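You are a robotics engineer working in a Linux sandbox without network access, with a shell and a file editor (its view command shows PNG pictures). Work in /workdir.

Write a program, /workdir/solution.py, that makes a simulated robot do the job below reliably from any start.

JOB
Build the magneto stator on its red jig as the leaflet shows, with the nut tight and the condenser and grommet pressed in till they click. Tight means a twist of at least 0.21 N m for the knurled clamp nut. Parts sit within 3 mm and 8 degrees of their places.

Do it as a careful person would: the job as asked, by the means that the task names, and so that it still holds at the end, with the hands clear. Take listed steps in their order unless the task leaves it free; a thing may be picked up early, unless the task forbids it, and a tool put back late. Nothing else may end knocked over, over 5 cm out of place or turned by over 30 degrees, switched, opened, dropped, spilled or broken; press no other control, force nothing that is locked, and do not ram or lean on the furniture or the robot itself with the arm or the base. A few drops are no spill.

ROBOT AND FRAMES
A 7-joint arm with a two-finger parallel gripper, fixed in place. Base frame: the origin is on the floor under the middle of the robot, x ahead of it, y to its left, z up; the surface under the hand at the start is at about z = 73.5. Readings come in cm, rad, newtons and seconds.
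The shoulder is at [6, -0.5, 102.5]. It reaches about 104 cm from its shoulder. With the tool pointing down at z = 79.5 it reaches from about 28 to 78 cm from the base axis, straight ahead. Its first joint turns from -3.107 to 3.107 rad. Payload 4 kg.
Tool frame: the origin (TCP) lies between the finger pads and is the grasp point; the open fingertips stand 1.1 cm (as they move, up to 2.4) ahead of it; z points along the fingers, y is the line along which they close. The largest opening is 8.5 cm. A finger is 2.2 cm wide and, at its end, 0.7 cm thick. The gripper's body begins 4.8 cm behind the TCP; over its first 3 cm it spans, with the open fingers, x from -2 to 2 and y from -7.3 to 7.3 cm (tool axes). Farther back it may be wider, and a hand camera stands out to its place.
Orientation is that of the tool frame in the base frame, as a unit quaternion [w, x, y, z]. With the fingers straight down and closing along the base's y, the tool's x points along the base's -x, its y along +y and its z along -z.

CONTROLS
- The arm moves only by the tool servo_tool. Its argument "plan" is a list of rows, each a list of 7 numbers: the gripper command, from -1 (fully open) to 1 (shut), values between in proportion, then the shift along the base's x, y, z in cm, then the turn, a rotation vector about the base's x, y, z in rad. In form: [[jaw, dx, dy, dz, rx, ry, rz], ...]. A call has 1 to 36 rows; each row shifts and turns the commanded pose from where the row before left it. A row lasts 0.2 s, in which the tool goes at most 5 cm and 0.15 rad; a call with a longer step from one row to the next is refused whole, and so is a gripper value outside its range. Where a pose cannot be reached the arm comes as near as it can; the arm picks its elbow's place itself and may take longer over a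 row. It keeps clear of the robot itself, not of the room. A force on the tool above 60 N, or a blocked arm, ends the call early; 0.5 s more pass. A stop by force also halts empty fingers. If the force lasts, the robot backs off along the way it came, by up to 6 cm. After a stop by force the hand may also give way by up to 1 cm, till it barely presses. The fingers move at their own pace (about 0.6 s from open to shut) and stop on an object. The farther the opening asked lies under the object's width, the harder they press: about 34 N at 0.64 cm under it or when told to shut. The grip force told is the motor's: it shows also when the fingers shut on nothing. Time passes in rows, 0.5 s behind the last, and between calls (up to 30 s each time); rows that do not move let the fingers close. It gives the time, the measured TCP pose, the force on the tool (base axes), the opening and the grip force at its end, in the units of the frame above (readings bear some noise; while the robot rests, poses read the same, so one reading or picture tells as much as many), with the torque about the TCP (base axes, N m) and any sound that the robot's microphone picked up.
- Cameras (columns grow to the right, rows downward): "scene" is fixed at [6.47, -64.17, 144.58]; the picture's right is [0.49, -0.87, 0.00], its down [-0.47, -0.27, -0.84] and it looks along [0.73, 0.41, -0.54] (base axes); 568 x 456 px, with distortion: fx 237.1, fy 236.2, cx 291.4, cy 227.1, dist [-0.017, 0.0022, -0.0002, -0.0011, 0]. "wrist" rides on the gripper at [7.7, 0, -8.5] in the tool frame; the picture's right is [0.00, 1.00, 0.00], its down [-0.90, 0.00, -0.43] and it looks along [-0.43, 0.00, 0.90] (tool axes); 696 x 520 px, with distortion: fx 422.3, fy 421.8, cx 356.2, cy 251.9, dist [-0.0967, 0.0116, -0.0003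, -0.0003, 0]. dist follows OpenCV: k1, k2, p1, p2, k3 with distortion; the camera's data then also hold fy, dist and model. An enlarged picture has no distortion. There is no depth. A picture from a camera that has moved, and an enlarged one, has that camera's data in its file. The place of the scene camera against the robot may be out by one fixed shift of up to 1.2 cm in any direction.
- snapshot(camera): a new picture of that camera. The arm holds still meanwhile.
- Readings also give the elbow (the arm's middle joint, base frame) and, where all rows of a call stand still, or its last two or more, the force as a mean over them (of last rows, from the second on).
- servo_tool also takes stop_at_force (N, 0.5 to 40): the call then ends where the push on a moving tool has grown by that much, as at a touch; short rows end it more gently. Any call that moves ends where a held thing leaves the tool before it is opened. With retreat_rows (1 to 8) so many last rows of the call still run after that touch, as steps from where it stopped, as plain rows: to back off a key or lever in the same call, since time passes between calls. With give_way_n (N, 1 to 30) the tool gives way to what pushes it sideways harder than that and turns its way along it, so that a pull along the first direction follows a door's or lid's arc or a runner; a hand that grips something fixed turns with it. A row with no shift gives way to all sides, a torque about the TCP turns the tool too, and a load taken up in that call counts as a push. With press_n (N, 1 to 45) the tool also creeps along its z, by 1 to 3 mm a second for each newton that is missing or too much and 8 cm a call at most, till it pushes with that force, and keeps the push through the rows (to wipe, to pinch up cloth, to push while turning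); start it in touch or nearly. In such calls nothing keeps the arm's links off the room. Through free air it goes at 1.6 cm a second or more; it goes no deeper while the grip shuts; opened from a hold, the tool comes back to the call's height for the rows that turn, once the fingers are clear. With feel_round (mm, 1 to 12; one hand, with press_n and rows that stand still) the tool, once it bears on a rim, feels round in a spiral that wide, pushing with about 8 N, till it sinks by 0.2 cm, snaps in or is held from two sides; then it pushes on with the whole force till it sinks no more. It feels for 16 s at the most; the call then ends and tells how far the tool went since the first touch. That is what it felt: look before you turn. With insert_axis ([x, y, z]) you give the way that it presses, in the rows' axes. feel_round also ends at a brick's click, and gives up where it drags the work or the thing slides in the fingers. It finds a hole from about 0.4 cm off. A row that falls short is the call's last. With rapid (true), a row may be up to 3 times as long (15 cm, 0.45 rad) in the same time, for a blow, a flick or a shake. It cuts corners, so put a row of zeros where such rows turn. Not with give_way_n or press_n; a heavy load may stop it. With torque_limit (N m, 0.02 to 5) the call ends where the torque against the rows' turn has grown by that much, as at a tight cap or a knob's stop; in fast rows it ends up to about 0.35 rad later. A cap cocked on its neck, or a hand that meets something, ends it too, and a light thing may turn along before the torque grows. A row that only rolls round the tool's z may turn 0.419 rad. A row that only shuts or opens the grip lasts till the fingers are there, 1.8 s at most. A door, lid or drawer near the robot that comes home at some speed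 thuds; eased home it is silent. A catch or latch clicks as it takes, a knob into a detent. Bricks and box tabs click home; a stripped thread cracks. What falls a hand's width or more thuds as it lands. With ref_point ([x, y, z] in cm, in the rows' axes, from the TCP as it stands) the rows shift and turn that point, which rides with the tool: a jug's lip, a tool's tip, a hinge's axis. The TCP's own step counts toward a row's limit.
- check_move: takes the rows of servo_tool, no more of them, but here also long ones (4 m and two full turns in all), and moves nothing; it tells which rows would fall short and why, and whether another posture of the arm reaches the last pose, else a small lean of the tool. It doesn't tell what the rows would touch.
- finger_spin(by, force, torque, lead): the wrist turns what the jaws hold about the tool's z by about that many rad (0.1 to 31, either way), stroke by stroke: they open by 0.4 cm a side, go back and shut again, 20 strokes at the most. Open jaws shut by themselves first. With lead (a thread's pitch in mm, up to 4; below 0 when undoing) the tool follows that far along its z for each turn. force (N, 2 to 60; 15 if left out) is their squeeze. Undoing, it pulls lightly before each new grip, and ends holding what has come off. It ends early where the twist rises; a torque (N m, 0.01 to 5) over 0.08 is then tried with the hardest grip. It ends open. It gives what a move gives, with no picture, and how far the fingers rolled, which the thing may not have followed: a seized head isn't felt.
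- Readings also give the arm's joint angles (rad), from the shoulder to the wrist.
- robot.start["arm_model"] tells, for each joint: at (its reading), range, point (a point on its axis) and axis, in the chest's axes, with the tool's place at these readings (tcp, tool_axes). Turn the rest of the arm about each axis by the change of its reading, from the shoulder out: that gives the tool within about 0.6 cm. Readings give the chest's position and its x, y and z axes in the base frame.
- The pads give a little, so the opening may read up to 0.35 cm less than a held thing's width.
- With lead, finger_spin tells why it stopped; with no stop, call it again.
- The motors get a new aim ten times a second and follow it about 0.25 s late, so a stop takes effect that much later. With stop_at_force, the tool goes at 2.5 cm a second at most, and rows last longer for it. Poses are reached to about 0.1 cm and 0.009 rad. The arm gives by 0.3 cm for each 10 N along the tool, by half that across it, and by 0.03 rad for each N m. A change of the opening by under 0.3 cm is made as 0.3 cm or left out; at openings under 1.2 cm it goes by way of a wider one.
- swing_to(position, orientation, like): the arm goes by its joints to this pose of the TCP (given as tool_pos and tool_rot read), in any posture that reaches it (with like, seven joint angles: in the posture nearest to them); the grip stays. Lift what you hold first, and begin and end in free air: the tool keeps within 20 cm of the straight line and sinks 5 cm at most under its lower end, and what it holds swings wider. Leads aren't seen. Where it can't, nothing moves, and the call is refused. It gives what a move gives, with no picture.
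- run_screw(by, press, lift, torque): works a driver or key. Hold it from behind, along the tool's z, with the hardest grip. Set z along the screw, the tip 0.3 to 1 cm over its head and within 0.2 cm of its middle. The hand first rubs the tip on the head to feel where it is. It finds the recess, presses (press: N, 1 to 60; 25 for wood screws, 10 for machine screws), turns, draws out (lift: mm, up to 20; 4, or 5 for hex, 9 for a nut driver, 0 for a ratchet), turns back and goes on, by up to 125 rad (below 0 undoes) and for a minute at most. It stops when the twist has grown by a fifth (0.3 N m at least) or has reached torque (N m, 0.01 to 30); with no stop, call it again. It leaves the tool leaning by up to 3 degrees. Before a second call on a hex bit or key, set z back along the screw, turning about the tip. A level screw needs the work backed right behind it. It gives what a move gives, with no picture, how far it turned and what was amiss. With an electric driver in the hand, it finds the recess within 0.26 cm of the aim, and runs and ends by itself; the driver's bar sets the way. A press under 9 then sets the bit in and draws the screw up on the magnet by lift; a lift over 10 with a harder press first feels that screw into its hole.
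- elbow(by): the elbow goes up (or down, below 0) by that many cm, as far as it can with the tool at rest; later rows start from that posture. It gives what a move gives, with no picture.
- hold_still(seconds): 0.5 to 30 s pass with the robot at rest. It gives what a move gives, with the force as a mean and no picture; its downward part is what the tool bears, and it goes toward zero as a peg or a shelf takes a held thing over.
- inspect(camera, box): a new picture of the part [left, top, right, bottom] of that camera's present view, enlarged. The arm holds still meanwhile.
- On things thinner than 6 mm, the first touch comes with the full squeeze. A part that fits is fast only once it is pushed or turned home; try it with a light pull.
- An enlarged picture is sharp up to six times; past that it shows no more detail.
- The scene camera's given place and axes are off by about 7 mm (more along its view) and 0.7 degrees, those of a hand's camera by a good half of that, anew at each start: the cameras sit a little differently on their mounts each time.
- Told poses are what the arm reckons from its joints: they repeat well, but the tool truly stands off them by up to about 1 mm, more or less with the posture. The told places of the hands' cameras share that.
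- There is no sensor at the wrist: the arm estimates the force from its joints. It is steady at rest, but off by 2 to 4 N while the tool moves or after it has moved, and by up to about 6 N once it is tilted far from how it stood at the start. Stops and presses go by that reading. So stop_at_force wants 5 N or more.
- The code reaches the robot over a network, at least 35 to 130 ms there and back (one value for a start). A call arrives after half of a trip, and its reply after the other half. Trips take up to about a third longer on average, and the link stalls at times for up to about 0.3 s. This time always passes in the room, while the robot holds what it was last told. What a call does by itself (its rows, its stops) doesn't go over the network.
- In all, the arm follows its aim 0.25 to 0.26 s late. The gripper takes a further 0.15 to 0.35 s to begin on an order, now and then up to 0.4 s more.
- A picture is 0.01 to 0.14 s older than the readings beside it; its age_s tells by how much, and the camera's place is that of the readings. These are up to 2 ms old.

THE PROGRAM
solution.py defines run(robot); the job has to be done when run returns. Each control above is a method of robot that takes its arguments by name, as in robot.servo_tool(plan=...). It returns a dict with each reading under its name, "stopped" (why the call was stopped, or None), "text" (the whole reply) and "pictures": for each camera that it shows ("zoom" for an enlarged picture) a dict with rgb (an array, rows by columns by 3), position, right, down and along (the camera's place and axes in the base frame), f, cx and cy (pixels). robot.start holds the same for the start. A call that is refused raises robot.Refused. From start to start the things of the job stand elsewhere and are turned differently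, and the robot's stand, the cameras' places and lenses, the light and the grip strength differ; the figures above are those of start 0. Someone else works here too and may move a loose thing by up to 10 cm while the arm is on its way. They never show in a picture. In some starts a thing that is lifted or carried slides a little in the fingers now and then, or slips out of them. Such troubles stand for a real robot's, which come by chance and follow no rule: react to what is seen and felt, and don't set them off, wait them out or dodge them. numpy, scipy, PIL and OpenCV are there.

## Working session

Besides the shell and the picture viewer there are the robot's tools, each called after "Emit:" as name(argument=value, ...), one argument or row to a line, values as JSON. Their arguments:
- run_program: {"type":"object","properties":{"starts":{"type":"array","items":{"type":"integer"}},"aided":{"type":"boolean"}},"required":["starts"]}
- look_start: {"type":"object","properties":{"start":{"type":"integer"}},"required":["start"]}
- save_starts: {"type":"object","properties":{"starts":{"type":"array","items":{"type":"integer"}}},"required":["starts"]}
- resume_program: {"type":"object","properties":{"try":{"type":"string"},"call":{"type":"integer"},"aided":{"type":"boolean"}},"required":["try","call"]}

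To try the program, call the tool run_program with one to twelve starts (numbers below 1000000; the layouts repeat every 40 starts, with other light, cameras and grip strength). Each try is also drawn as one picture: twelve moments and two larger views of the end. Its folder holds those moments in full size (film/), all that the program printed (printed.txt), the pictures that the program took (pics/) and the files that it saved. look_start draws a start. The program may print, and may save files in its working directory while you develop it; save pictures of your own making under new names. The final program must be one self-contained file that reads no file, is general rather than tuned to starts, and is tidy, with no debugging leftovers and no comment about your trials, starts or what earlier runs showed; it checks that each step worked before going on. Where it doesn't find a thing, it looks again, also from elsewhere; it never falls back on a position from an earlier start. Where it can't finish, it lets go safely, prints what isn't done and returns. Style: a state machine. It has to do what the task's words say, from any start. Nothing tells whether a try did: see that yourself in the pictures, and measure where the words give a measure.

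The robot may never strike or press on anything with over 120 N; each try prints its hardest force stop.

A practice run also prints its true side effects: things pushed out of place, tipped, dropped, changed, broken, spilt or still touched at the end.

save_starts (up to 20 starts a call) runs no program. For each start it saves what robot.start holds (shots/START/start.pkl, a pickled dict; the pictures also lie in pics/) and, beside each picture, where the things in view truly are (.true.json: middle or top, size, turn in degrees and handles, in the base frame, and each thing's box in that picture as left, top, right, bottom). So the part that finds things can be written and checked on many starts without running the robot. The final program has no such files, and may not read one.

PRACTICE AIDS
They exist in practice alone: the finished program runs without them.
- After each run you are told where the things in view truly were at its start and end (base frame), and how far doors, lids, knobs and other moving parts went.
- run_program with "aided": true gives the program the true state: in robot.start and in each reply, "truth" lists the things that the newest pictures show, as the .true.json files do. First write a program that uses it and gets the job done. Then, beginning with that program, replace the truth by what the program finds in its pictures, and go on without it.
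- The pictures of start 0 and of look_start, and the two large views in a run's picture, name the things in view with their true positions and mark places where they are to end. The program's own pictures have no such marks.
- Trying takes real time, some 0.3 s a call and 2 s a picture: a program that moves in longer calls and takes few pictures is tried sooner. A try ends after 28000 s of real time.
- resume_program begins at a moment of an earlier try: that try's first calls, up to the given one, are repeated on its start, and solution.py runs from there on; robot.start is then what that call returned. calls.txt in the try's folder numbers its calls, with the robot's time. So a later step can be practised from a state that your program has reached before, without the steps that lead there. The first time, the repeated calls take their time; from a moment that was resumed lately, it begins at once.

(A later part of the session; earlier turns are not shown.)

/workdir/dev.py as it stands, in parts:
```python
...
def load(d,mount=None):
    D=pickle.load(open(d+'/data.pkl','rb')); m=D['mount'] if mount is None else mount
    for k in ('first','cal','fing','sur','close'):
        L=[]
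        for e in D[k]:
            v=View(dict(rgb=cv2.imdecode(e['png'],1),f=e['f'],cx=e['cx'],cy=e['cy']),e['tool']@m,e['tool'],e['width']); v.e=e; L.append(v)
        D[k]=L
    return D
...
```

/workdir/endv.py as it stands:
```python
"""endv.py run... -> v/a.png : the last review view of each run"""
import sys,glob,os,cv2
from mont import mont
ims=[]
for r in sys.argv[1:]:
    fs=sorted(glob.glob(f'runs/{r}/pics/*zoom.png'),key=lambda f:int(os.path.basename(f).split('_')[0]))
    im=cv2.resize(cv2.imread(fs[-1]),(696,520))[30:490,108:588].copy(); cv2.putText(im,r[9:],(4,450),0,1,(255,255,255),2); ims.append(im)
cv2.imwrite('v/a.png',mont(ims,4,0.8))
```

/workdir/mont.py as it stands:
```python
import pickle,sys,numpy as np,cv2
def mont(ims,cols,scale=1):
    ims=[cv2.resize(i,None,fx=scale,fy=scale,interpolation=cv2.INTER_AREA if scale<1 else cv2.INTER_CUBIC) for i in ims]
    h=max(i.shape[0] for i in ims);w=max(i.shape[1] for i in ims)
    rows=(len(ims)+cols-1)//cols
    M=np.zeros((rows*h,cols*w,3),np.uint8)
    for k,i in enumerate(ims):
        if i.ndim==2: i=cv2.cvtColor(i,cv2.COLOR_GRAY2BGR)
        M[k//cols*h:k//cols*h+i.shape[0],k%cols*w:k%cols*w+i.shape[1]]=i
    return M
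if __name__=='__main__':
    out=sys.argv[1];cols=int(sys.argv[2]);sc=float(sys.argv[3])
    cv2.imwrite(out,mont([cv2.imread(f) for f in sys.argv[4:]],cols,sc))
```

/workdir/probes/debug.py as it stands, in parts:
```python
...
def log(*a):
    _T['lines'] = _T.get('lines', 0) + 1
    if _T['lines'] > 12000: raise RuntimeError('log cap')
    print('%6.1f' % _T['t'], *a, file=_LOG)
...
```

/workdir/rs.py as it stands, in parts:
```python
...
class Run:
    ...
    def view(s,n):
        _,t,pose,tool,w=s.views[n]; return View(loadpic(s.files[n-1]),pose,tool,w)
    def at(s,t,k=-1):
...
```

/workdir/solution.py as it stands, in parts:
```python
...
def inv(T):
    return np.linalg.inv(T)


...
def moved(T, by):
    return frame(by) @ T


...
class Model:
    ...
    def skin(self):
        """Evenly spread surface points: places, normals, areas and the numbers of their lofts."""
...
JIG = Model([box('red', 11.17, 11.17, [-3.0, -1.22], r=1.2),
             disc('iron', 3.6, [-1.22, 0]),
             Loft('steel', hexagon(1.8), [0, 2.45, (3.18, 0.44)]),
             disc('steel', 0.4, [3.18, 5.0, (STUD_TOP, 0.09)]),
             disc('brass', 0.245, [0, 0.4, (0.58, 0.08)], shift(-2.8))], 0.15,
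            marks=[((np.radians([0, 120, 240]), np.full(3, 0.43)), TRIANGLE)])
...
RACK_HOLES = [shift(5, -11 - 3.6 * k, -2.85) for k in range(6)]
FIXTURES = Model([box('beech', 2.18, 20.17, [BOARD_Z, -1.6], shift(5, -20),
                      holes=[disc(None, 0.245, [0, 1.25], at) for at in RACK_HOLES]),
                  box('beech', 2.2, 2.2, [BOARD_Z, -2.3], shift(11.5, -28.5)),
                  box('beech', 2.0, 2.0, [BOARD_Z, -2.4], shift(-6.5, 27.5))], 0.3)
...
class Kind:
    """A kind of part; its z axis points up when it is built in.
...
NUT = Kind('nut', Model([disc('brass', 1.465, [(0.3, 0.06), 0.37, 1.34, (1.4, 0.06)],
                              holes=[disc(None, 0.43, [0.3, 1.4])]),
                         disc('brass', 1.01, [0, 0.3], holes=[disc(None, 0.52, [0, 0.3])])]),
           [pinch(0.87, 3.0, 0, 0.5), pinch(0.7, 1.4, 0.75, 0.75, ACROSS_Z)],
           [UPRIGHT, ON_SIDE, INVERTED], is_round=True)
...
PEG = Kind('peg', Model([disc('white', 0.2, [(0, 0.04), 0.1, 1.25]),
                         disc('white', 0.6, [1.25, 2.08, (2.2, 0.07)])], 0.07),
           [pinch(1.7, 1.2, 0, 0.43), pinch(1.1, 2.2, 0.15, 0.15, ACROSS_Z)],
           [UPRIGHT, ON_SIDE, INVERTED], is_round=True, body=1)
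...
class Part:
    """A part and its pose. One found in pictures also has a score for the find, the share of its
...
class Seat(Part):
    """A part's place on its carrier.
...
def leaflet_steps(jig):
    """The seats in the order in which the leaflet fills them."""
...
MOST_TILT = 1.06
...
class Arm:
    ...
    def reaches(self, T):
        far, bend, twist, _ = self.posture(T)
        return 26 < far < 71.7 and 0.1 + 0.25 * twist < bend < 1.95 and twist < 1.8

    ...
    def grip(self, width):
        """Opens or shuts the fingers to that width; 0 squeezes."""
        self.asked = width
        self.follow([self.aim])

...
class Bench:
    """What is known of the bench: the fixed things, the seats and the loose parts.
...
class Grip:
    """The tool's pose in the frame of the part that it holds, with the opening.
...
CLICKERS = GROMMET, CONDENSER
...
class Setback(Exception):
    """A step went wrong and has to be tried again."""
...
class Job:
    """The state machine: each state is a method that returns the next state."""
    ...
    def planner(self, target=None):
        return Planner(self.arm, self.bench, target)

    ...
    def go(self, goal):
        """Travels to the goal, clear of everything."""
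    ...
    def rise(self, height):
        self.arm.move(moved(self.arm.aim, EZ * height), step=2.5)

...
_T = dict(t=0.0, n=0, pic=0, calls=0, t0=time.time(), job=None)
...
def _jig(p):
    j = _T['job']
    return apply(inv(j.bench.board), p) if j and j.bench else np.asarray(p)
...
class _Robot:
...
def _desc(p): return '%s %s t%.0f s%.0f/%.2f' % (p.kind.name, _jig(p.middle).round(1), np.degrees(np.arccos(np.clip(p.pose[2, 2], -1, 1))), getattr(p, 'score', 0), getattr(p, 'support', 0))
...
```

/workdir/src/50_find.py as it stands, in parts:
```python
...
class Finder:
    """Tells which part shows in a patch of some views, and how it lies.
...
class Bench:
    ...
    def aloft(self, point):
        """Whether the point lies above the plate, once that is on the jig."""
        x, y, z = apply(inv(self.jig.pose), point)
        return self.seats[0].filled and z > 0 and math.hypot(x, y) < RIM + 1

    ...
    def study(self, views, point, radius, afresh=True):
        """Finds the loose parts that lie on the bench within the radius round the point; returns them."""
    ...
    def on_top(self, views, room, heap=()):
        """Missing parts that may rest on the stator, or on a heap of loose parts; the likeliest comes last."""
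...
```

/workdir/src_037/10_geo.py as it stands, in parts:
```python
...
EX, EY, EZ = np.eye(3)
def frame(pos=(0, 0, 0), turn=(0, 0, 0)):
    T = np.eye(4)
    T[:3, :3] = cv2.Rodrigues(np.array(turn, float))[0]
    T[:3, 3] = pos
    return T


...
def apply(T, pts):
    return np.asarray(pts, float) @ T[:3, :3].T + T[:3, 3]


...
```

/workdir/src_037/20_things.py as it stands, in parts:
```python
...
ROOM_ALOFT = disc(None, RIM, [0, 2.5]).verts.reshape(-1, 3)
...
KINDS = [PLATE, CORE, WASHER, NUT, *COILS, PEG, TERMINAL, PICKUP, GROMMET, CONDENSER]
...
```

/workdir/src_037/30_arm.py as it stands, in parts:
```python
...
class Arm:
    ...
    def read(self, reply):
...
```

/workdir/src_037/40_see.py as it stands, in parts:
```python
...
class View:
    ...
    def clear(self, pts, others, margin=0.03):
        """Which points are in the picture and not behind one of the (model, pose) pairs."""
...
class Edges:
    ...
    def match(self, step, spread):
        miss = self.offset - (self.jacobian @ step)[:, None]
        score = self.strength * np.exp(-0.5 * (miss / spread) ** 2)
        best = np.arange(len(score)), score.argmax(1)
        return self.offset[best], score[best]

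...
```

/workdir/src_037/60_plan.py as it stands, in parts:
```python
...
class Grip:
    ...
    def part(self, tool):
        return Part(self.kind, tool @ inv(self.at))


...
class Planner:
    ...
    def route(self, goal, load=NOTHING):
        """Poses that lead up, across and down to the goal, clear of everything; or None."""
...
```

View /workdir/v/a.png

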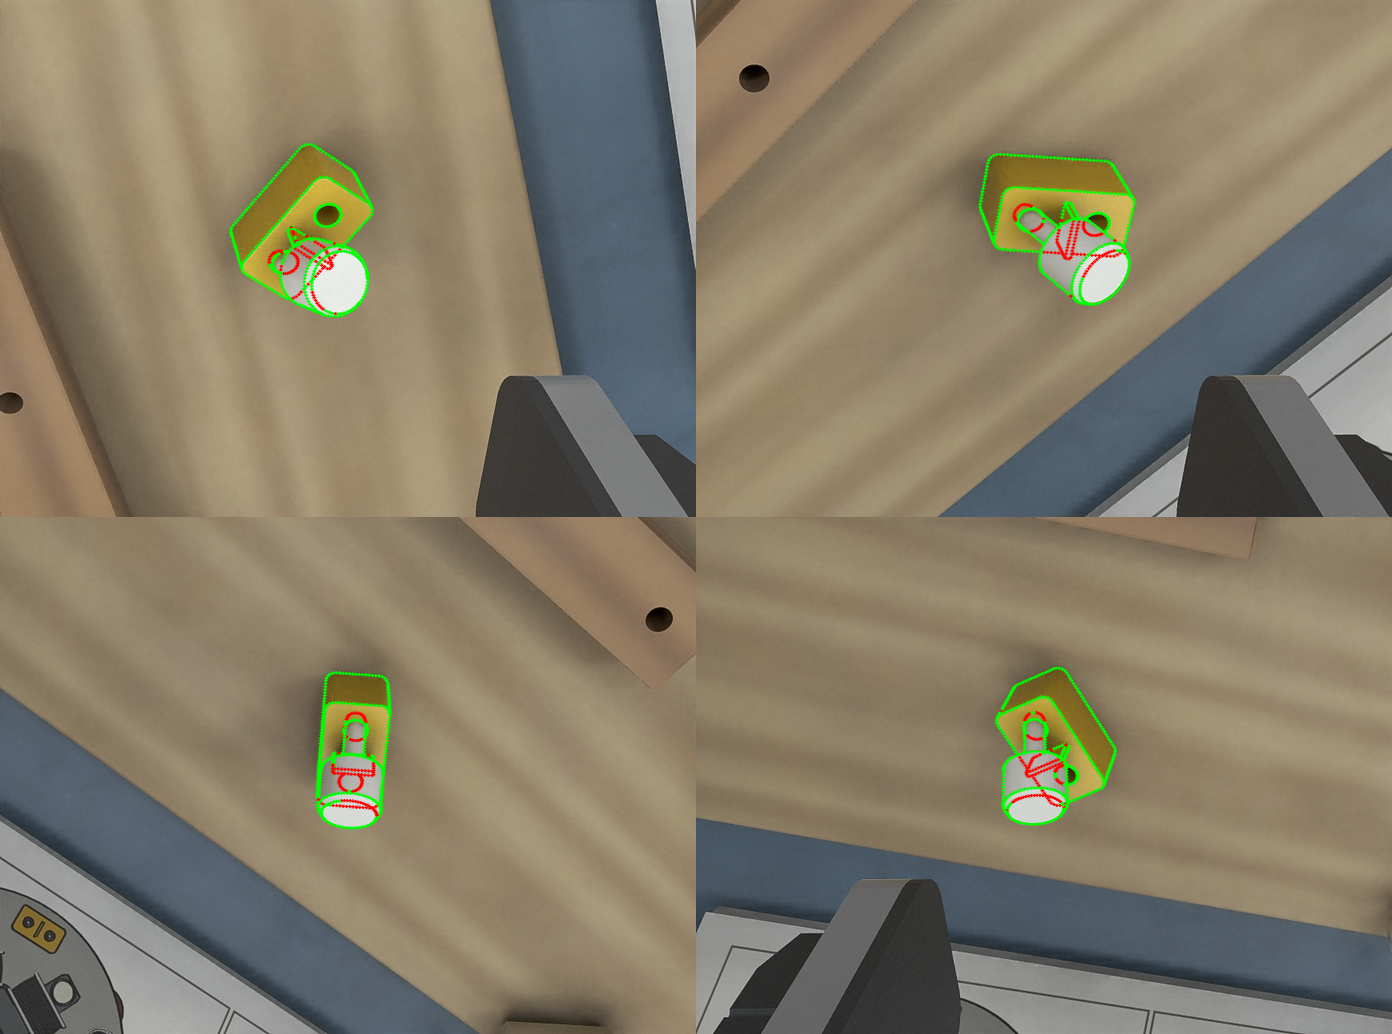

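```bash
cd /workdir; cat > heap3.py <<'E'
"""false finds: pretend each kind is missing, on recorded close looks"""
from rs import *
import re
r=sys.argv[1]; R=Run(r); L=open(f'runs/{r}/log.txt').read().split('\n')
id0=Finder.identify; ALL=[]
def idf(s,e,blob,level):
    p=id0(s,e,blob,level)
    if s.give and p: ALL.append((p.score/p.kind.model.radius**2,p.support,p.kind.name,p))
    return p
Finder.identify=idf
for l in L:
    m=re.match(r'\s*([\d.]+) LOCATE (.*?) +p(\d+)',l)
    if not m: continue
    t,n=float(m.group(1)),int(m.group(3)); B,arm,S=R.at(t)
    if B.aloft(S['part'].middle): continue
    V=[R.view(n+1),R.view(n+2)]; pt=S['part'].middle; t0=time.time()
    heap=B.study(V,pt,S['part'].kind.model.radius+2)
    if not heap: continue
    room=np.vstack([apply(frame(part.middle-EZ),ROOM_ALOFT*(0.45,0.45,1.2)) for part in heap])
    out=[]
    for kind in KINDS[2:]:
        if any(p.kind is kind for p in heap): continue
        B.lacks=lambda k:int(k is kind); ALL.clear()
        f=B.on_top(V,room,heap)
        top=max([a for a in ALL if a[1]>0.5],key=lambda a:a[0],default=None)
        if top and top[0]>1.5: out.append('%s %.1f/%.2f%s'%(top[2],top[0],top[1],' FOUND' if f else ''))
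    print(r[4:],n,[p.kind.name for p in heap],out,flush=True)
E
nproc; for r in 037_start121 037_start125 035_start110 034_start93; do (timeout 560 python3 heap3.py $r > /tmp/h3_$r.txt 2>&1 &) ; done; sleep 420; cat /tmp/h3_*.txt | grep -v '\[\]$' | cut -c1-200; cat /tmp/h3_*.txt | wc -l
```

```text
2
start110 27 ['core'] ['grommet 3.1/0.58']
start121 27 ['core'] ['grommet 2.8/0.69']
start125 27 ['core'] ['grommet 4.1/0.70 FOUND']
100
```

```bash
cd /workdir; pgrep -fa heap3; diff -r src src_037 | grep -c '^[<>]'; awk 'length>120 {print FILENAME": "FNR}' src/*.py; sed -n 422,426p runs/037_start128/calls.txt; sed -n 183,191p src/40_see.py
cat > probes/resume.py <<'E'
def run(robot):
    start = pickle.load(open('/workdir/shots/%d/start.pkl' % _FROM[1], 'rb'))
    start.update({k: v for k, v in robot.start.items() if k != 'pictures'})
    r = _Robot(robot); r.start = start
    job = _T['job'] = Job(r); job.cut = True
    KN = {k.name: k for k in KINDS}
    S = [x for x in pickle.load(open('/workdir/runs/%s/state.pkl' % _FROM[0], 'rb'))['states'] if x['t'] <= _FROM[2] + 0.06][-1]
    B = Bench.__new__(Bench); B.jig = Part(Kind('jig', JIG, [], []), S['jig']); B.board = S['board']; B.colour = S['colour']; B.leaflet = S['leaflet']
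    B.seats = leaflet_steps(B.jig)
    for seat, (name, at, filled) in zip(B.seats, S['seats']):
        seat.at, seat.filled, seat.tried, seat.locked = at, filled, filled, filled and seat.kind in (NUT, *CLICKERS)
    rack = Part(Kind('rack', FIXTURES, [], []), B.board)
    B.rack = [Seat(PEG, rack, at, 1.25, 0.7, tilt=MOST_TILT) for at in RACK_HOLES]
    B.loose = [Part(KN[n], T) for n, T in S['loose']]; B.lumps = [Part(KN[n], T) for n, T in S['lumps']]
    job.bench, job.eyes.mount = B, S['mount']
    job.seat = job.target = B.seats[S['seat']]
    job.grip = S['grip'] and Grip(KN[S['grip'][0]], *S['grip'][1:])
    job.arm.asked, job.trouble, job.find_jig = 0, 'resumed', job.recover
    try:
        job.run()
    except Exception as e:
        log(traceback.format_exc()); print(repr(e)[:150])
    print('filled', sum(s.filled for s in job.bench.seats))
E
./mk.sh; cat probes/resume.py >> solution.py; echo "_FROM = ('037_start128', 128, 901.8)" >> solution.py; python3 -c "import ast;ast.parse(open('solution.py').read());print('ok')"
```

```text
78
422 897.8 s servo_tool
423 899.2 s servo_tool
424 901.8 s servo_tool
425 903.0 s servo_tool
426 905.5 s servo_tool


class Eyes:
    """The hand's camera: takes enlarged pictures and knows where it truly sits on the hand."""

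    def __init__(self, arm):
        self.arm, self.lens = arm, arm.robot.start['pictures']['wrist']
        self.mount = CAMERA

ok
```

Emit:
save_starts(
  starts=[128],
)

```text
shots/128: start.pkl, pics/000_scene.true.json, pics/000_wrist.true.json
```

Emit:
resume_program(
  try="037_start128",
  call=424,
)

```text
start 128: the program ran to its end; ended at 1424 s after 304 calls; force stops 0; side effects: none; picture: runs/039_start128/film.png
truly, at the start (base frame, cm): stator back plate middle [70.0, 30.5, 75.1], turned -90.0 degrees; six pole core middle [46.1, 20.6, 74.5], turned -19.0 degrees; thick clamp washer middle [56.5, 34.5, 75.5], turned -90.0 degrees; green charge coil middle [71.2, -0.1, 75.6], turned -154.0 degrees; white locking peg middle [47.9, -9.4, 74.6], turned 53.0 degrees; copper lighting coil middle [61.4, -2.5, 75.6], turned -78.0 degrees; white locking peg middle [70.7, -11.0, 75.6], turned -18.0 degrees; copper lighting coil middle [60.2, -19.6, 75.6], turned 5.0 degrees; white locking peg middle [60.3, -6.0, 75.6], turned -82.0 degrees; blue battery coil middle [53.4, -18.3, 75.6], turned 141.0 degrees; copper lighting coil middle [63.2, -15.1, 75.6], turned 87.0 degrees; white locking peg middle [73.0, -25.4, 74.6], turned -116.0 degrees; copper lighting coil middle [66.1, -23.9, 75.6], turned 74.0 degrees; white locking peg middle [79.3, -23.0, 74.6], turned -116.0 degrees; black pulse pickup middle [76.5, 11.1, 75.3], turned 16.0 degrees; yellow terminal block middle [74.2, -6.1, 75.4], turned -143.0 degrees
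truly, at the end (base frame, cm): stator back plate middle [63.1, 7.0, 78.3], turned -90.0 degrees; six pole core middle [63.1, 7.0, 79.9], turned -30.0 degrees; thick clamp washer middle [63.0, 7.0, 81.1], turned -118.0 degrees; green charge coil middle [63.1, 3.6, 79.4], turned -90.0 degrees; white locking peg middle [58.8, 9.5, 79.8], turned 57.0 degrees; copper lighting coil middle [66.0, 8.7, 79.4], turned -150.0 degrees; white locking peg middle [63.0, 11.9, 79.8], turned 53.0 degrees; copper lighting coil middle [60.1, 5.3, 79.4], turned 30.0 degrees; white locking peg middle [67.3, 9.5, 79.8], turned -29.0 degrees; blue battery coil middle [63.1, 10.4, 79.4], turned 90.0 degrees; white locking peg middle [67.3, 4.5, 79.8], turned -177.0 degrees; copper lighting coil middle [60.1, 8.7, 79.4], turned 150.0 degrees; white locking peg middle [58.8, 4.6, 79.8], turned 141.0 degrees; copper lighting coil middle [66.0, 5.2, 79.4], turned 150.0 degrees; white locking peg middle [63.0, 2.1, 79.8], turned -74.0 degrees; black pulse pickup middle [69.2, 7.0, 78.8], turned -90.0 degrees
Setback at the peg: resumed.
The stator is built.
filled 20
```

```bash
cd /workdir; ./ev.sh 039_start128; grep -E "study|plan w|PICK peg|SEARCH|RECOVER|heard" runs/039_start128/log.txt | sed -E 's/joints allow[^]]*\]//' | cut -c1-190 | head -50; python3 endv.py 039_start128
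```

```text
039_start128 | 0 peg [REC peg resumed]cSclpyaik | 981 peg clpyaivlpyaik | 1048 peg clpyaivlpyaik | 1152 pickup clpyDvlpyaik | 1218 gromme clpyDvlpyDvlpyai~<snap>k | 1343 conden clpyDvlpyai<snap>k
   0.0 RECOVER peg resumed p0 
 903.0 SEARCH peg  p0 
 905.4    study terminal block [ 11.2 -13.1  -2.2] t0 s19/0.88; condenser [14.2 -3.6 -2.4] t90 s23/0.91; peg [ 11.7 -14.   -2.6] t90 s5/0.93
 913.5    study peg [-15.1 -16.4  -3.1] t0 s11/0.90
 913.5 PICK peg  p3 
 913.5    plan w1.20 tilt0 camhi u-0.60 d0.60 play0.55
 949.7    study peg [ 10.  -32.4  -3.1] t0 s10/0.87
 949.7 PICK peg  p10 
 949.7    plan w1.20 tilt5 camlo u0.85 d0.40 play0.55
 988.3    study peg [ 16.3 -30.   -3.1] t0 s10/0.80
 988.3 PICK peg  p17 
 988.3    plan w1.20 tilt15 camlo u0.60 d0.60 play0.55
1018.1    study peg [  5.  -18.2  -1.7] t0 s10/0.97
1018.1 PICK peg  p22 
1018.1    plan w1.20 tilt0 camlo u-0.60 d0.20 play0.55
1054.8    study terminal block [ 11.2 -13.1  -2.2] t0 s14/0.71
1054.8 PICK peg  p29 
1054.8    plan w1.20 tilt3 camlo u-0.00 d0.50 play0.55
1086.9    study peg [  5.1 -29.   -1.7] t0 s10/0.94
1086.9 PICK peg  p34 
1086.9    plan w1.20 tilt0 camlo u-0.00 d0.10 play0.55
1122.7    study terminal block [ 11.2 -13.2  -2.2] t0 s23/0.99
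1122.7    plan w2.39 tilt0 camlo u0.30 d0.40 play0.55
1158.0    study pickup [13.5  4.1 -2.4] t0 s27/0.99
1158.0    plan w1.29 tilt5 camhi u-0.30 d0.40 play0.55
1188.4    study pickup [ -4.  -16.   -2.4] t0 s26/1.00
1188.4    plan w2.79 tilt0 camlo u-0.30 d0.40 play0.55
1225.0    study grommet [ -2.6 -34.8  -3.4] t180 s18/0.95
1225.0    plan w1.70 tilt55 camhi u-0.85 d0.10 play0.55
1256.2    study grommet [ -6.  -26.1  -2.3] t90 s16/0.90
1256.2    plan w1.70 tilt60 camhi u-0.60 d0.20 play0.55
1289.5    study grommet [ -6.  -24.   -2.4] t0 s18/0.98
1289.5    plan w1.70 tilt0 camlo u-0.30 d0.30 play0.55
1333.5     #248 servo_ 4 {'press_n': 29, 'insert_axis': array([-0.24, -0.06, -0.97])} [-3.1   5.52  3.32] F [-7. -5. 31.] w 1.67 e126 q7 1.2 mean force: [-6.54, -5.38, 29.24] |  | heard: sna
1348.6    study condenser [14.2 -3.6 -2.4] t90 s24/0.94
1348.6    plan w1.60 tilt30 camlo u0.30 d0.20 play0.55
1379.5    study condenser [ -3.9 -16.   -1.7] t0 s13/0.92
1379.5    plan w1.60 tilt0 camlo u0.30 d0.80 play0.55
1403.5     #290 servo_ 4 {'press_n': 29, 'insert_axis': array([-0.24, -0.01, -0.97])} [ 3.16 -5.41  3.61] F [ 0. -2. 27.] w 1.55 e122 q7 1.6 mean force: [-0.27, -2.49, 25.65] |  | heard: sna
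```

View /workdir/v/a.png

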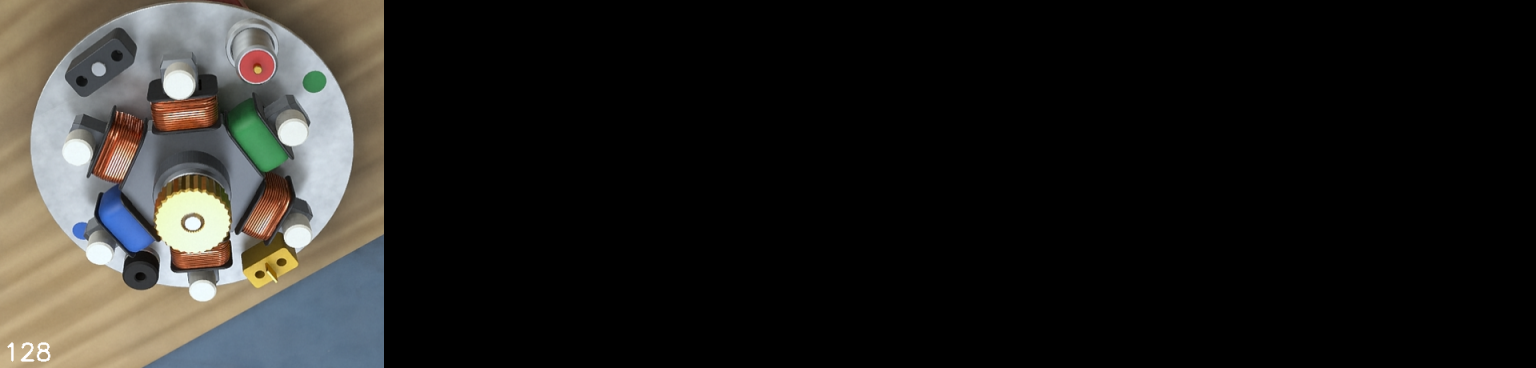

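```bash
cd /workdir; cp -r src src_039; cat > probes/heaps.py <<'E'
_carry0 = Job.carry
def _carry(self):
    rng = _T.setdefault('rng3', np.random.default_rng(_START + 7))
    if 'heaps' not in _T:
        S = self.bench.seats
        _T['heaps'] = [S[k] for k in rng.choice(np.arange(1, len(S) - 1), 5, replace=False)]
    if self.seat in _T['heaps'] and self.grip.kind is self.seat.kind and self.bench.loose:
        _T['heaps'].remove(self.seat)
        for _ in range(8):
            other = self.bench.loose[rng.integers(len(self.bench.loose))]
            held = self.held()
            top = apply(other.pose, other.kind.model.corners)[:, 2].max()
            low = apply(held.pose, held.kind.model.corners)[:, 2].min()
            goal = moved(self.arm.aim, np.r_[(other.middle - held.middle)[:2] + rng.normal(0, 0.3, 2), top - low + rng.uniform(1.0, 3)])
            load = apply(inv(self.grip.at), self.grip.kind.model.skin[0][::4])
            if self.arm.reaches(goal) and _jig(other.middle)[0] < 12 and self.planner().route(goal, load):
                self.go(goal)
                log('DROP', self.seat.kind.name, 'on', other.kind.name, _jig(self.held().middle), 'p%d' % _T['pic'])
                self.arm.grip(self.grip.width + 1.2); self.rise(4); self.arm.grip(0)
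                raise Setback('test drop')
    return _carry0(self)
_carry.__name__ = 'carry'
Job.carry = _carry
_top0 = Bench.on_top
def _top(self, views, room, heap=()):
    r = _top0(self, views, room, heap)
    if heap: log('   study heap', '; '.join(_desc(p) for p in r))
    return r
Bench.on_top = _top
_CAP = 3200
E
./mk.sh; cat probes/heaps.py >> solution.py; python3 -c "import ast;ast.parse(open('solution.py').read());print('ok')"; grep -n "def route" -A32 src/60_plan.py
```

```text
ok
223:    def route(self, goal, load=NOTHING):
224-        """Poses that lead up, across and down to the goal, clear of everything; or None."""
225-        start, roll = self.arm.aim, self.arm.roll
226-        middle = (start[:3, 3] + goal[:3, 3]) / 2
227-        inward = unit((self.arm.shoulder - middle) * (1, 1, 0))
228-        width = max(self.arm.width, self.arm.asked)
229-        for back in (None, 4, 12):
230-            low, high = sorted([start[2, 3], goal[2, 3]])
231-            for z in [*(high + np.array([0, 2, 4, 6.5, 10, 14, 19])), *np.arange(low, high, 1.5)[::-1]]:
232-                stops = [moved(T, EZ * max(z - T[2, 3], 0)) for T in (start, goal)]
233-                if back:
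234-                    yaw = yaw_and_lean(self.arm.between(start, roll, goal)[0](0.5))[0]
235-                    stops.insert(1, upright(np.r_[(middle + back * inward)[:2], z], yaw))
236-                across = self.arm.path(stops[1:], (stops[0], roll))
237-                if all(self.arm.passes(T) for T in across) and self.clear([stops[0], *across], load, width):
238-                    return self.arm.path([T for T, U in zip([*stops, goal], [start, *stops]) if max(gap(T, U)) > 0.005])
239-        return None
240-
241-    def outlooks(self, eyes, point, distance):
242-        """Tool poses from which the point shows, the handiest first."""
243-        bearing = np.arctan2(*(point - self.arm.shoulder)[1::-1])
244-        options = []
245-        for yaw in bearing + 0.3 + np.arange(12) * PI / 6:
246-            for slant in (0.3, 0.55, 0.8, 1.0):
247-                for side in (-0.25, 0, 0.25):
248-                    T = eyes.viewpoint(point, yaw, distance, slant, side)
249-                    cost = 0.03 * gap(T, self.arm.pose)[0] + 2 * abs(slant - 0.52) + 0.5 * abs(side)
250-                    if self.arm.reaches(T):
251-                        options.append((cost + 0.35 * self.arm.effort(T) + 0.3 * self.arm.awkward(T), T))
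252-        ranked, below = [], point - self.bench.jig.pose[:3, 3]
253-        for cost, T in options:
254-            way = unit((T @ eyes.mount)[:3, 3] - point)
255-            if self.bench.seats[0].filled and below[2] < 0:
```

Emit:
run_program(
  starts=[121,122,123,124,125,126,127,129],
)

```text
start 121: the program ran to its end; ended at 1619 s after 848 calls; force stops 0; side effects: none; picture: runs/040_start121/film.png
truly, at the start (base frame, cm): stator back plate middle [65.0, 30.5, 75.1], turned -90.0 degrees; six pole core middle [45.4, 24.2, 75.3], turned 29.0 degrees; thick clamp washer middle [51.5, 34.5, 75.5], turned -90.0 degrees; green charge coil middle [44.2, -11.2, 74.3], turned -97.0 degrees; white locking peg middle [59.5, -1.4, 75.6], turned 16.0 degrees; copper lighting coil middle [41.3, -6.8, 74.6], turned -36.0 degrees; copper lighting coil middle [47.7, -23.8, 75.6], turned 65.0 degrees; blue battery coil middle [54.1, -18.7, 75.6], turned 167.0 degrees; white locking peg middle [73.8, -16.2, 74.6], turned -109.0 degrees; copper lighting coil middle [57.0, -12.5, 75.6], turned -90.0 degrees; white locking peg middle [50.7, -16.6, 75.6], turned 69.0 degrees; copper lighting coil middle [72.1, -26.6, 74.6], turned 49.0 degrees; white locking peg middle [60.7, -23.5, 75.6], turned -5.0 degrees; black pulse pickup middle [72.7, 16.7, 75.3], turned 50.0 degrees; yellow terminal block middle [58.7, -15.9, 75.4], turned 129.0 degrees; knurled clamp nut middle [47.7, 10.2, 75.2], turned -106.0 degrees
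truly, at the end (base frame, cm): stator back plate middle [58.0, 7.0, 78.3], turned -90.0 degrees; six pole core middle [58.0, 7.0, 79.9], turned -30.0 degrees; thick clamp washer middle [57.9, 7.0, 81.1], turned -113.0 degrees; green charge coil middle [58.0, 3.6, 79.4], turned 90.0 degrees; white locking peg middle [62.2, 4.6, 79.8], turned -135.0 degrees; copper lighting coil middle [55.1, 8.8, 79.4], turned -30.0 degrees; white locking peg middle [53.7, 9.5, 79.8], turned -168.0 degrees; copper lighting coil middle [61.0, 5.3, 79.4], turned -30.0 degrees; white locking peg middle [58.0, 11.9, 79.8], turned -87.0 degrees; blue battery coil middle [58.0, 10.5, 79.4], turned -90.0 degrees; white locking peg middle [58.0, 2.1, 79.8], turned -27.0 degrees; copper lighting coil middle [61.0, 8.7, 79.4], turned -150.0 degrees; white locking peg middle [53.8, 4.6, 79.8], turned -60.0 degrees; copper lighting coil middle [55.0, 5.3, 79.4], turned 30.0 degrees; white locking peg middle [62.3, 9.5, 79.8], turned -170.0 degrees; black pulse pickup middle [64.2, 6.9, 78.8], turned 89.0 degrees
Setback at the copper coil: test drop.
Setback at the peg: test drop.
Setback at the peg: test drop.
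Setback at the peg: test drop.
Setback at the pickup: test drop.
The stator is built.
filled 20 sim 1618 real 2733 cpu 213

start 122: the program ran to its end; ended at 1731 s after 904 calls; force stops 0; side effects: none; picture: runs/040_start122/film.png
truly, at the start (base frame, cm): stator back plate middle [65.0, 40.5, 75.1], turned -90.0 degrees; six pole core middle [42.3, 39.5, 75.0], turned -101.0 degrees; thick clamp washer middle [51.5, 44.5, 75.5], turned -90.0 degrees; green charge coil middle [43.4, 20.0, 74.3], turned -179.0 degrees; white locking peg middle [43.5, 26.4, 74.6], turned -95.0 degrees; copper lighting coil middle [51.8, 5.7, 75.6], turned 37.0 degrees; white locking peg middle [44.3, 11.1, 74.6], turned -106.0 degrees; copper lighting coil middle [44.5, -5.7, 74.6], turned -180.0 degrees; white locking peg middle [44.5, 8.1, 74.6], turned 67.0 degrees; blue battery coil middle [48.3, -8.7, 75.6], turned -123.0 degrees; white locking peg middle [68.3, 2.3, 75.6], turned 176.0 degrees; copper lighting coil middle [70.0, 21.4, 75.6], turned 6.0 degrees; white locking peg middle [57.0, -12.7, 75.6], turned 126.0 degrees; copper lighting coil middle [46.9, -13.5, 75.6], turned 50.0 degrees; white locking peg middle [51.6, -15.5, 74.6], turned 74.0 degrees; black pulse pickup middle [72.8, 4.6, 75.3], turned 33.0 degrees
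truly, at the end (base frame, cm): stator back plate middle [58.1, 17.0, 78.3], turned -90.0 degrees; six pole core middle [58.0, 17.0, 79.9], turned -151.0 degrees; thick clamp washer middle [58.1, 17.0, 81.1], turned -119.0 degrees; green charge coil middle [58.0, 13.6, 79.4], turned -91.0 degrees; white locking peg middle [53.8, 19.5, 79.8], turned 0.0 degrees; copper lighting coil middle [55.0, 15.4, 79.4], turned -151.0 degrees; white locking peg middle [58.0, 21.9, 79.8], turned 128.0 degrees; copper lighting coil middle [60.9, 15.2, 79.4], turned 149.0 degrees; white locking peg middle [62.3, 19.4, 79.8], turned 117.0 degrees; blue battery coil middle [58.1, 20.4, 79.4], turned 89.0 degrees; white locking peg middle [58.0, 12.1, 79.8], turned -99.0 degrees; copper lighting coil middle [55.1, 18.8, 79.4], turned -31.0 degrees; white locking peg middle [53.8, 14.6, 79.8], turned 156.0 degrees; copper lighting coil middle [61.0, 18.7, 79.4], turned 29.0 degrees; white locking peg middle [62.2, 14.5, 79.8], turned -139.0 degrees; black pulse pickup middle [64.1, 17.0, 78.8], turned -91.0 degrees
Setback at the nut: test drop.
Setback at the blue coil: test drop.
Setback at the copper coil: test drop.
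Setback at the copper coil: test drop.
The stator is built.
filled 20 sim 1731 real 2928 cpu 222

start 123: the program ran to its end; ended at 2102 s after 1077 calls; force stops 0; side effects: none; picture: runs/040_start123/film.png
truly, at the start (base frame, cm): stator back plate middle [65.0, 20.5, 75.1], turned -90.0 degrees; six pole core middle [52.8, 11.0, 75.5], turned -90.0 degrees; thick clamp washer middle [51.5, 24.5, 75.5], turned -90.0 degrees; green charge coil middle [55.9, -14.5, 75.6], turned -5.0 degrees; white locking peg middle [49.6, -9.1, 75.6], turned 174.0 degrees; copper lighting coil middle [65.8, 2.2, 75.6], turned 5.0 degrees; white locking peg middle [62.2, -12.1, 75.6], turned 47.0 degrees; copper lighting coil middle [45.5, -35.5, 74.6], turned 71.0 degrees; white locking peg middle [66.4, 6.2, 75.6], turned -49.0 degrees; blue battery coil middle [57.7, -34.5, 75.6], turned 82.0 degrees; white locking peg middle [71.2, -24.3, 75.6], turned 88.0 degrees; copper lighting coil middle [57.7, -25.2, 75.6], turned -173.0 degrees; white locking peg middle [65.2, -28.9, 75.6], turned -11.0 degrees; copper lighting coil middle [63.3, -37.9, 74.9], turned -5.0 degrees; white locking peg middle [50.0, -26.4, 75.6], turned 48.0 degrees; black pulse pickup middle [71.0, -9.9, 75.3], turned -25.0 degrees
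truly, at the end (base frame, cm): stator back plate middle [58.0, -3.0, 78.3], turned -90.0 degrees; six pole core middle [58.1, -3.0, 79.9], turned -90.0 degrees; thick clamp washer middle [58.1, -3.0, 81.1], turned 116.0 degrees; green charge coil middle [58.0, -6.4, 79.4], turned 90.0 degrees; white locking peg middle [53.8, -5.5, 79.8], turned -2.0 degrees; copper lighting coil middle [61.0, -4.7, 79.4], turned 149.0 degrees; white locking peg middle [53.8, -0.6, 79.8], turned 157.0 degrees; copper lighting coil middle [55.1, -4.7, 79.4], turned 30.0 degrees; white locking peg middle [62.3, -0.5, 79.8], turned -89.0 degrees; blue battery coil middle [58.1, 0.4, 79.4], turned -90.0 degrees; white locking peg middle [62.3, -5.4, 79.8], turned 114.0 degrees; copper lighting coil middle [55.1, -1.3, 79.4], turned 150.0 degrees; white locking peg middle [58.1, -7.9, 79.8], turned -79.0 degrees; copper lighting coil middle [61.0, -1.3, 79.4], turned -150.0 degrees; white locking peg middle [58.1, 1.9, 79.8], turned -81.0 degrees; black pulse pickup middle [64.2, -3.0, 78.8], turned 90.0 degrees
Setback at the washer: test drop.
Setback at the copper coil: test drop.
Setback at the copper coil: test drop.
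Setback at the peg: test drop.
The stator is built.
filled 20 sim 2102 real 3712 cpu 298

start 124: the program ran to its end; ended at 1964 s after 1033 calls; force stops 0; side effects: none; picture: runs/040_start124/film.png
truly, at the start (base frame, cm): stator back plate middle [65.0, 35.5, 75.1], turned -90.0 degrees; six pole core middle [45.3, 28.0, 75.3], turned 58.0 degrees; thick clamp washer middle [51.5, 39.5, 75.5], turned -90.0 degrees; green charge coil middle [56.7, -2.7, 75.6], turned -81.0 degrees; white locking peg middle [67.4, 10.9, 75.6], turned 88.0 degrees; copper lighting coil middle [41.3, 3.4, 74.6], turned 170.0 degrees; white locking peg middle [48.2, 10.7, 75.6], turned 48.0 degrees; copper lighting coil middle [65.3, -22.5, 74.6], turned -153.0 degrees; white locking peg middle [46.7, 16.6, 75.6], turned 128.0 degrees; blue battery coil middle [47.1, -8.8, 75.6], turned 71.0 degrees; white locking peg middle [70.2, 13.1, 75.6], turned 99.0 degrees; copper lighting coil middle [57.0, -7.5, 75.6], turned -90.0 degrees; copper lighting coil middle [51.0, -9.9, 75.6], turned -13.0 degrees; black pulse pickup middle [73.0, -7.4, 75.3], turned 159.0 degrees; yellow terminal block middle [70.4, 22.1, 75.4], turned 147.0 degrees; knurled clamp nut middle [42.5, 8.0, 74.2], turned -91.0 degrees
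truly, at the end (base frame, cm): stator back plate middle [58.0, 12.0, 78.3], turned -93.0 degrees; six pole core middle [58.1, 12.0, 79.9], turned 30.0 degrees; thick clamp washer middle [58.1, 12.1, 81.1], turned -114.0 degrees; green charge coil middle [58.0, 8.6, 79.4], turned -91.0 degrees; white locking peg middle [62.3, 14.4, 79.8], turned 127.0 degrees; copper lighting coil middle [55.1, 10.4, 79.4], turned -150.0 degrees; white locking peg middle [53.8, 14.5, 79.8], turned 40.0 degrees; copper lighting coil middle [61.0, 10.2, 79.4], turned -30.0 degrees; white locking peg middle [53.8, 9.6, 79.8], turned 77.0 degrees; blue battery coil middle [58.1, 15.4, 79.4], turned 90.0 degrees; white locking peg middle [58.1, 16.9, 79.8], turned 132.0 degrees; copper lighting coil middle [61.0, 13.7, 79.4], turned -150.0 degrees; white locking peg middle [58.0, 7.1, 79.8], turned 56.0 degrees; copper lighting coil middle [55.1, 13.7, 79.4], turned 150.0 degrees; white locking peg middle [62.3, 9.5, 79.8], turned 90.0 degrees; black pulse pickup middle [64.1, 11.7, 78.8], turned 87.0 degrees
Setback at the green coil: test drop.
Setback at the copper coil: test drop.
Setback at the copper coil: the part has left the fingers.
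Setback at the peg: test drop.
Setback at the peg: the part has left the fingers.
Setback at the peg: test drop.
Setback at the peg: the part has left the fingers.
The stator is built.
filled 20 sim 1964 real 3357 cpu 294

start 125: the program ran to its end; ended at 2057 s after 1023 calls; force stops 0; side effects: none; picture: runs/040_start125/film.png
truly, at the start (base frame, cm): stator back plate middle [65.0, 20.5, 75.1], turned -90.0 degrees; six pole core middle [44.9, 10.9, 75.3], turned -103.0 degrees; thick clamp washer middle [51.5, 24.5, 75.5], turned -90.0 degrees; green charge coil middle [43.3, -13.4, 74.3], turned -173.0 degrees; white locking peg middle [59.5, 8.9, 75.6], turned -105.0 degrees; copper lighting coil middle [58.8, -21.5, 75.6], turned 65.0 degrees; white locking peg middle [42.8, -8.8, 74.6], turned 88.0 degrees; copper lighting coil middle [58.7, -28.0, 75.6], turned 136.0 degrees; white locking peg middle [67.3, -18.7, 75.6], turned -170.0 degrees; blue battery coil middle [58.6, -37.4, 74.6], turned 78.0 degrees; white locking peg middle [63.0, -24.8, 76.0], turned -90.0 degrees; copper lighting coil middle [73.4, 1.5, 75.6], turned 139.0 degrees; white locking peg middle [73.2, -33.7, 75.6], turned -165.0 degrees; copper lighting coil middle [43.2, -24.4, 74.3], turned 27.0 degrees; white locking peg middle [59.9, -33.5, 75.6], turned 156.0 degrees; black pulse pickup middle [68.6, -5.7, 75.3], turned 12.0 degrees
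truly, at the end (base frame, cm): stator back plate middle [58.0, -3.0, 78.3], turned -90.0 degrees; six pole core middle [58.0, -3.0, 79.9], turned -151.0 degrees; thick clamp washer middle [58.1, -3.0, 81.1], turned -121.0 degrees; green charge coil middle [58.0, -6.5, 79.4], turned -91.0 degrees; white locking peg middle [58.1, 1.9, 79.8], turned 15.0 degrees; copper lighting coil middle [55.1, -1.3, 79.4], turned -30.0 degrees; copper lighting coil middle [55.1, -4.7, 79.4], turned -151.0 degrees; white locking peg middle [62.3, -0.6, 79.8], turned 179.0 degrees; blue battery coil middle [58.1, 0.4, 79.4], turned 89.0 degrees; white locking peg middle [53.8, -5.5, 79.8], turned -81.0 degrees; copper lighting coil middle [61.0, -1.3, 79.4], turned 29.0 degrees; white locking peg middle [58.0, -7.9, 79.8], turned -3.0 degrees; copper lighting coil middle [61.0, -4.8, 79.4], turned -31.0 degrees; white locking peg middle [53.8, -0.5, 79.8], turned -106.0 degrees; black pulse pickup middle [68.6, -5.7, 75.3], turned 12.0 degrees; yellow terminal block middle [71.1, -10.5, 75.4], turned 81.0 degrees
Setback at the nut: test drop.
Setback at the peg: test drop.
Setback at the peg: test drop.
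Setback at the peg: the arm did not arrive.
Setback at the peg: the arm did not arrive.
Setback at the peg: the arm did not arrive.
Stopped: too many tries at searching everywhere. Not done: peg, terminal block, pickup, grommet, condenser.
filled 15 sim 2057 real 3384 cpu 356

start 126: the program ran to its end; ended at 1980 s after 1007 calls; force stops 0; side effects: none; picture: runs/040_start126/film.png
truly, at the start (base frame, cm): stator back plate middle [70.0, 35.5, 75.1], turned -90.0 degrees; six pole core middle [48.8, 29.8, 75.2], turned 13.0 degrees; green charge coil middle [66.9, 22.2, 75.6], turned -124.0 degrees; white locking peg middle [47.0, 13.0, 74.6], turned 130.0 degrees; copper lighting coil middle [49.0, -6.7, 74.6], turned 53.0 degrees; white locking peg middle [55.1, 18.5, 75.6], turned 122.0 degrees; copper lighting coil middle [80.2, -14.9, 74.6], turned 110.0 degrees; white locking peg middle [47.3, 3.5, 74.6], turned 98.0 degrees; blue battery coil middle [51.7, -10.8, 75.6], turned 2.0 degrees; white locking peg middle [78.9, -9.0, 74.6], turned 135.0 degrees; copper lighting coil middle [77.7, 4.8, 75.6], turned -137.0 degrees; white locking peg middle [54.1, -20.5, 74.6], turned 99.0 degrees; copper lighting coil middle [49.6, -19.7, 74.6], turned 62.0 degrees; white locking peg middle [60.8, -18.9, 75.6], turned 33.0 degrees; black pulse pickup middle [75.6, 16.7, 75.3], turned 108.0 degrees; knurled clamp nut middle [50.6, 19.8, 74.7], turned 27.0 degrees
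truly, at the end (base frame, cm): stator back plate middle [63.1, 12.0, 78.3], turned -91.0 degrees; six pole core middle [63.0, 12.0, 79.9], turned 30.0 degrees; thick clamp washer middle [63.0, 12.0, 81.1], turned -118.0 degrees; green charge coil middle [63.0, 8.5, 79.4], turned -90.0 degrees; white locking peg middle [58.8, 14.5, 79.8], turned 35.0 degrees; copper lighting coil middle [60.1, 13.7, 79.4], turned 150.0 degrees; white locking peg middle [63.0, 16.8, 79.8], turned -27.0 degrees; copper lighting coil middle [60.0, 10.3, 79.4], turned 30.0 degrees; white locking peg middle [67.3, 14.4, 79.8], turned -169.0 degrees; blue battery coil middle [63.0, 15.4, 79.4], turned 90.0 degrees; white locking peg middle [67.2, 9.5, 79.8], turned 124.0 degrees; copper lighting coil middle [66.0, 13.6, 79.4], turned -150.0 degrees; white locking peg middle [63.0, 7.1, 79.8], turned -109.0 degrees; copper lighting coil middle [66.0, 10.2, 79.4], turned -30.0 degrees; white locking peg middle [58.8, 9.6, 79.8], turned -84.0 degrees; black pulse pickup middle [69.2, 12.0, 78.8], turned 90.0 degrees
Setback at the core: test drop.
Setback at the green coil: test drop.
Setback at the copper coil: test drop.
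Setback at the copper coil: test drop.
Setback at the peg: test drop.
Setback at the condenser: the part has left the fingers.
The stator is built.
filled 20 sim 1980 real 3323 cpu 270

start 127: the program ran to its end; ended at 1700 s after 882 calls; force stops 0; side effects: none; picture: runs/040_start127/film.png
truly, at the start (base frame, cm): stator back plate middle [65.0, 30.5, 75.1], turned -90.0 degrees; six pole core middle [46.6, 22.3, 75.5], turned -154.0 degrees; thick clamp washer middle [51.5, 34.5, 75.5], turned -90.0 degrees; green charge coil middle [43.7, -3.4, 74.6], turned 145.0 degrees; white locking peg middle [41.9, 0.5, 74.6], turned 55.0 degrees; copper lighting coil middle [66.0, -10.5, 75.6], turned 14.0 degrees; white locking peg middle [59.7, -9.1, 75.6], turned 115.0 degrees; copper lighting coil middle [59.5, -22.7, 75.6], turned -19.0 degrees; white locking peg middle [49.8, 2.5, 75.6], turned 99.0 degrees; blue battery coil middle [48.8, -27.3, 74.6], turned -161.0 degrees; white locking peg middle [70.1, -3.5, 75.6], turned 6.0 degrees; copper lighting coil middle [57.0, -12.5, 75.6], turned -90.0 degrees; white locking peg middle [55.4, -26.9, 74.6], turned -84.0 degrees; copper lighting coil middle [67.2, -23.7, 75.6], turned 121.0 degrees; white locking peg middle [52.7, -16.3, 75.6], turned -109.0 degrees; black pulse pickup middle [70.1, 18.1, 75.3], turned -3.0 degrees
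truly, at the end (base frame, cm): stator back plate middle [58.1, 7.0, 78.3], turned -90.0 degrees; six pole core middle [58.1, 7.0, 79.9], turned -150.0 degrees; thick clamp washer middle [58.0, 7.0, 81.1], turned -125.0 degrees; green charge coil middle [58.0, 3.6, 79.4], turned 90.0 degrees; white locking peg middle [62.4, 9.4, 79.8], turned -135.0 degrees; copper lighting coil middle [61.0, 8.7, 79.4], turned 30.0 degrees; white locking peg middle [53.8, 9.4, 79.8], turned 68.0 degrees; copper lighting coil middle [55.1, 5.2, 79.4], turned 30.0 degrees; white locking peg middle [58.1, 11.9, 79.8], turned 53.0 degrees; blue battery coil middle [58.1, 10.4, 79.4], turned -90.0 degrees; white locking peg middle [62.3, 4.6, 79.8], turned 12.0 degrees; copper lighting coil middle [55.1, 8.7, 79.4], turned -30.0 degrees; white locking peg middle [53.8, 4.6, 79.8], turned 71.0 degrees; copper lighting coil middle [61.0, 5.3, 79.4], turned 150.0 degrees; white locking peg middle [58.1, 2.1, 79.8], turned -138.0 degrees; black pulse pickup middle [64.2, 7.0, 78.8], turned -91.0 degrees
Setback at the copper coil: test drop.
Setback at the copper coil: the arm did not arrive.
Setback at the copper coil: test drop.
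Setback at the peg: test drop.
Setback at the peg: test drop.
The stator is built.
filled 20 sim 1700 real 2850 cpu 246

start 129: the program ran to its end; ended at 1883 s after 931 calls; force stops 0; side effects: none; picture: runs/040_start129/film.png
truly, at the start (base frame, cm): stator back plate middle [65.0, 25.5, 75.1], turned -90.0 degrees; six pole core middle [46.2, 17.7, 75.5], turned -81.0 degrees; thick clamp washer middle [51.5, 29.5, 75.5], turned -90.0 degrees; green charge coil middle [41.8, -10.9, 74.6], turned -161.0 degrees; white locking peg middle [59.3, -13.0, 75.6], turned -29.0 degrees; copper lighting coil middle [46.6, -4.7, 75.6], turned 6.0 degrees; white locking peg middle [59.1, -8.7, 75.6], turned 105.0 degrees; white locking peg middle [47.2, -9.6, 75.6], turned -112.0 degrees; blue battery coil middle [44.9, -17.6, 74.6], turned 176.0 degrees; white locking peg middle [72.6, -21.5, 75.6], turned -173.0 degrees; copper lighting coil middle [67.9, -20.4, 75.6], turned -172.0 degrees; copper lighting coil middle [59.9, -25.3, 75.6], turned 24.0 degrees; black pulse pickup middle [72.7, -15.7, 75.3], turned 92.0 degrees; yellow terminal block middle [69.4, -3.0, 75.4], turned 28.0 degrees; knurled clamp nut middle [44.4, 5.7, 74.2], turned 39.0 degrees; silver condenser middle [71.0, 0.9, 75.3], turned 179.0 degrees
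truly, at the end (base frame, cm): stator back plate middle [58.1, 2.0, 78.3], turned -90.0 degrees; six pole core middle [58.0, 2.0, 79.9], turned -90.0 degrees; thick clamp washer middle [58.0, 2.0, 81.1], turned -55.0 degrees; green charge coil middle [58.0, -1.4, 79.4], turned -90.0 degrees; white locking peg middle [58.1, 6.9, 79.8], turned 24.0 degrees; copper lighting coil middle [61.0, 3.8, 79.4], turned 29.0 degrees; white locking peg middle [58.0, -2.9, 79.8], turned -120.0 degrees; copper lighting coil middle [55.1, 0.3, 79.4], turned -150.0 degrees; white locking peg middle [62.3, 4.5, 79.8], turned -121.0 degrees; blue battery coil middle [58.0, 5.5, 79.4], turned -90.0 degrees; white locking peg middle [62.3, -0.4, 79.8], turned -34.0 degrees; copper lighting coil middle [55.1, 3.8, 79.4], turned -30.0 degrees; white locking peg middle [53.8, 4.5, 79.8], turned -151.0 degrees; copper lighting coil middle [61.0, 0.3, 79.4], turned 150.0 degrees; white locking peg middle [53.8, -0.4, 79.8], turned 97.0 degrees; black pulse pickup middle [64.1, 2.0, 78.8], turned -90.0 degrees
Setback at the washer: test drop.
Setback at the nut: test drop.
Setback at the peg: test drop.
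Setback at the peg: test drop.
Setback at the pickup: test drop.
The stator is built.
filled 20 sim 1883 real 3342 cpu 272
```

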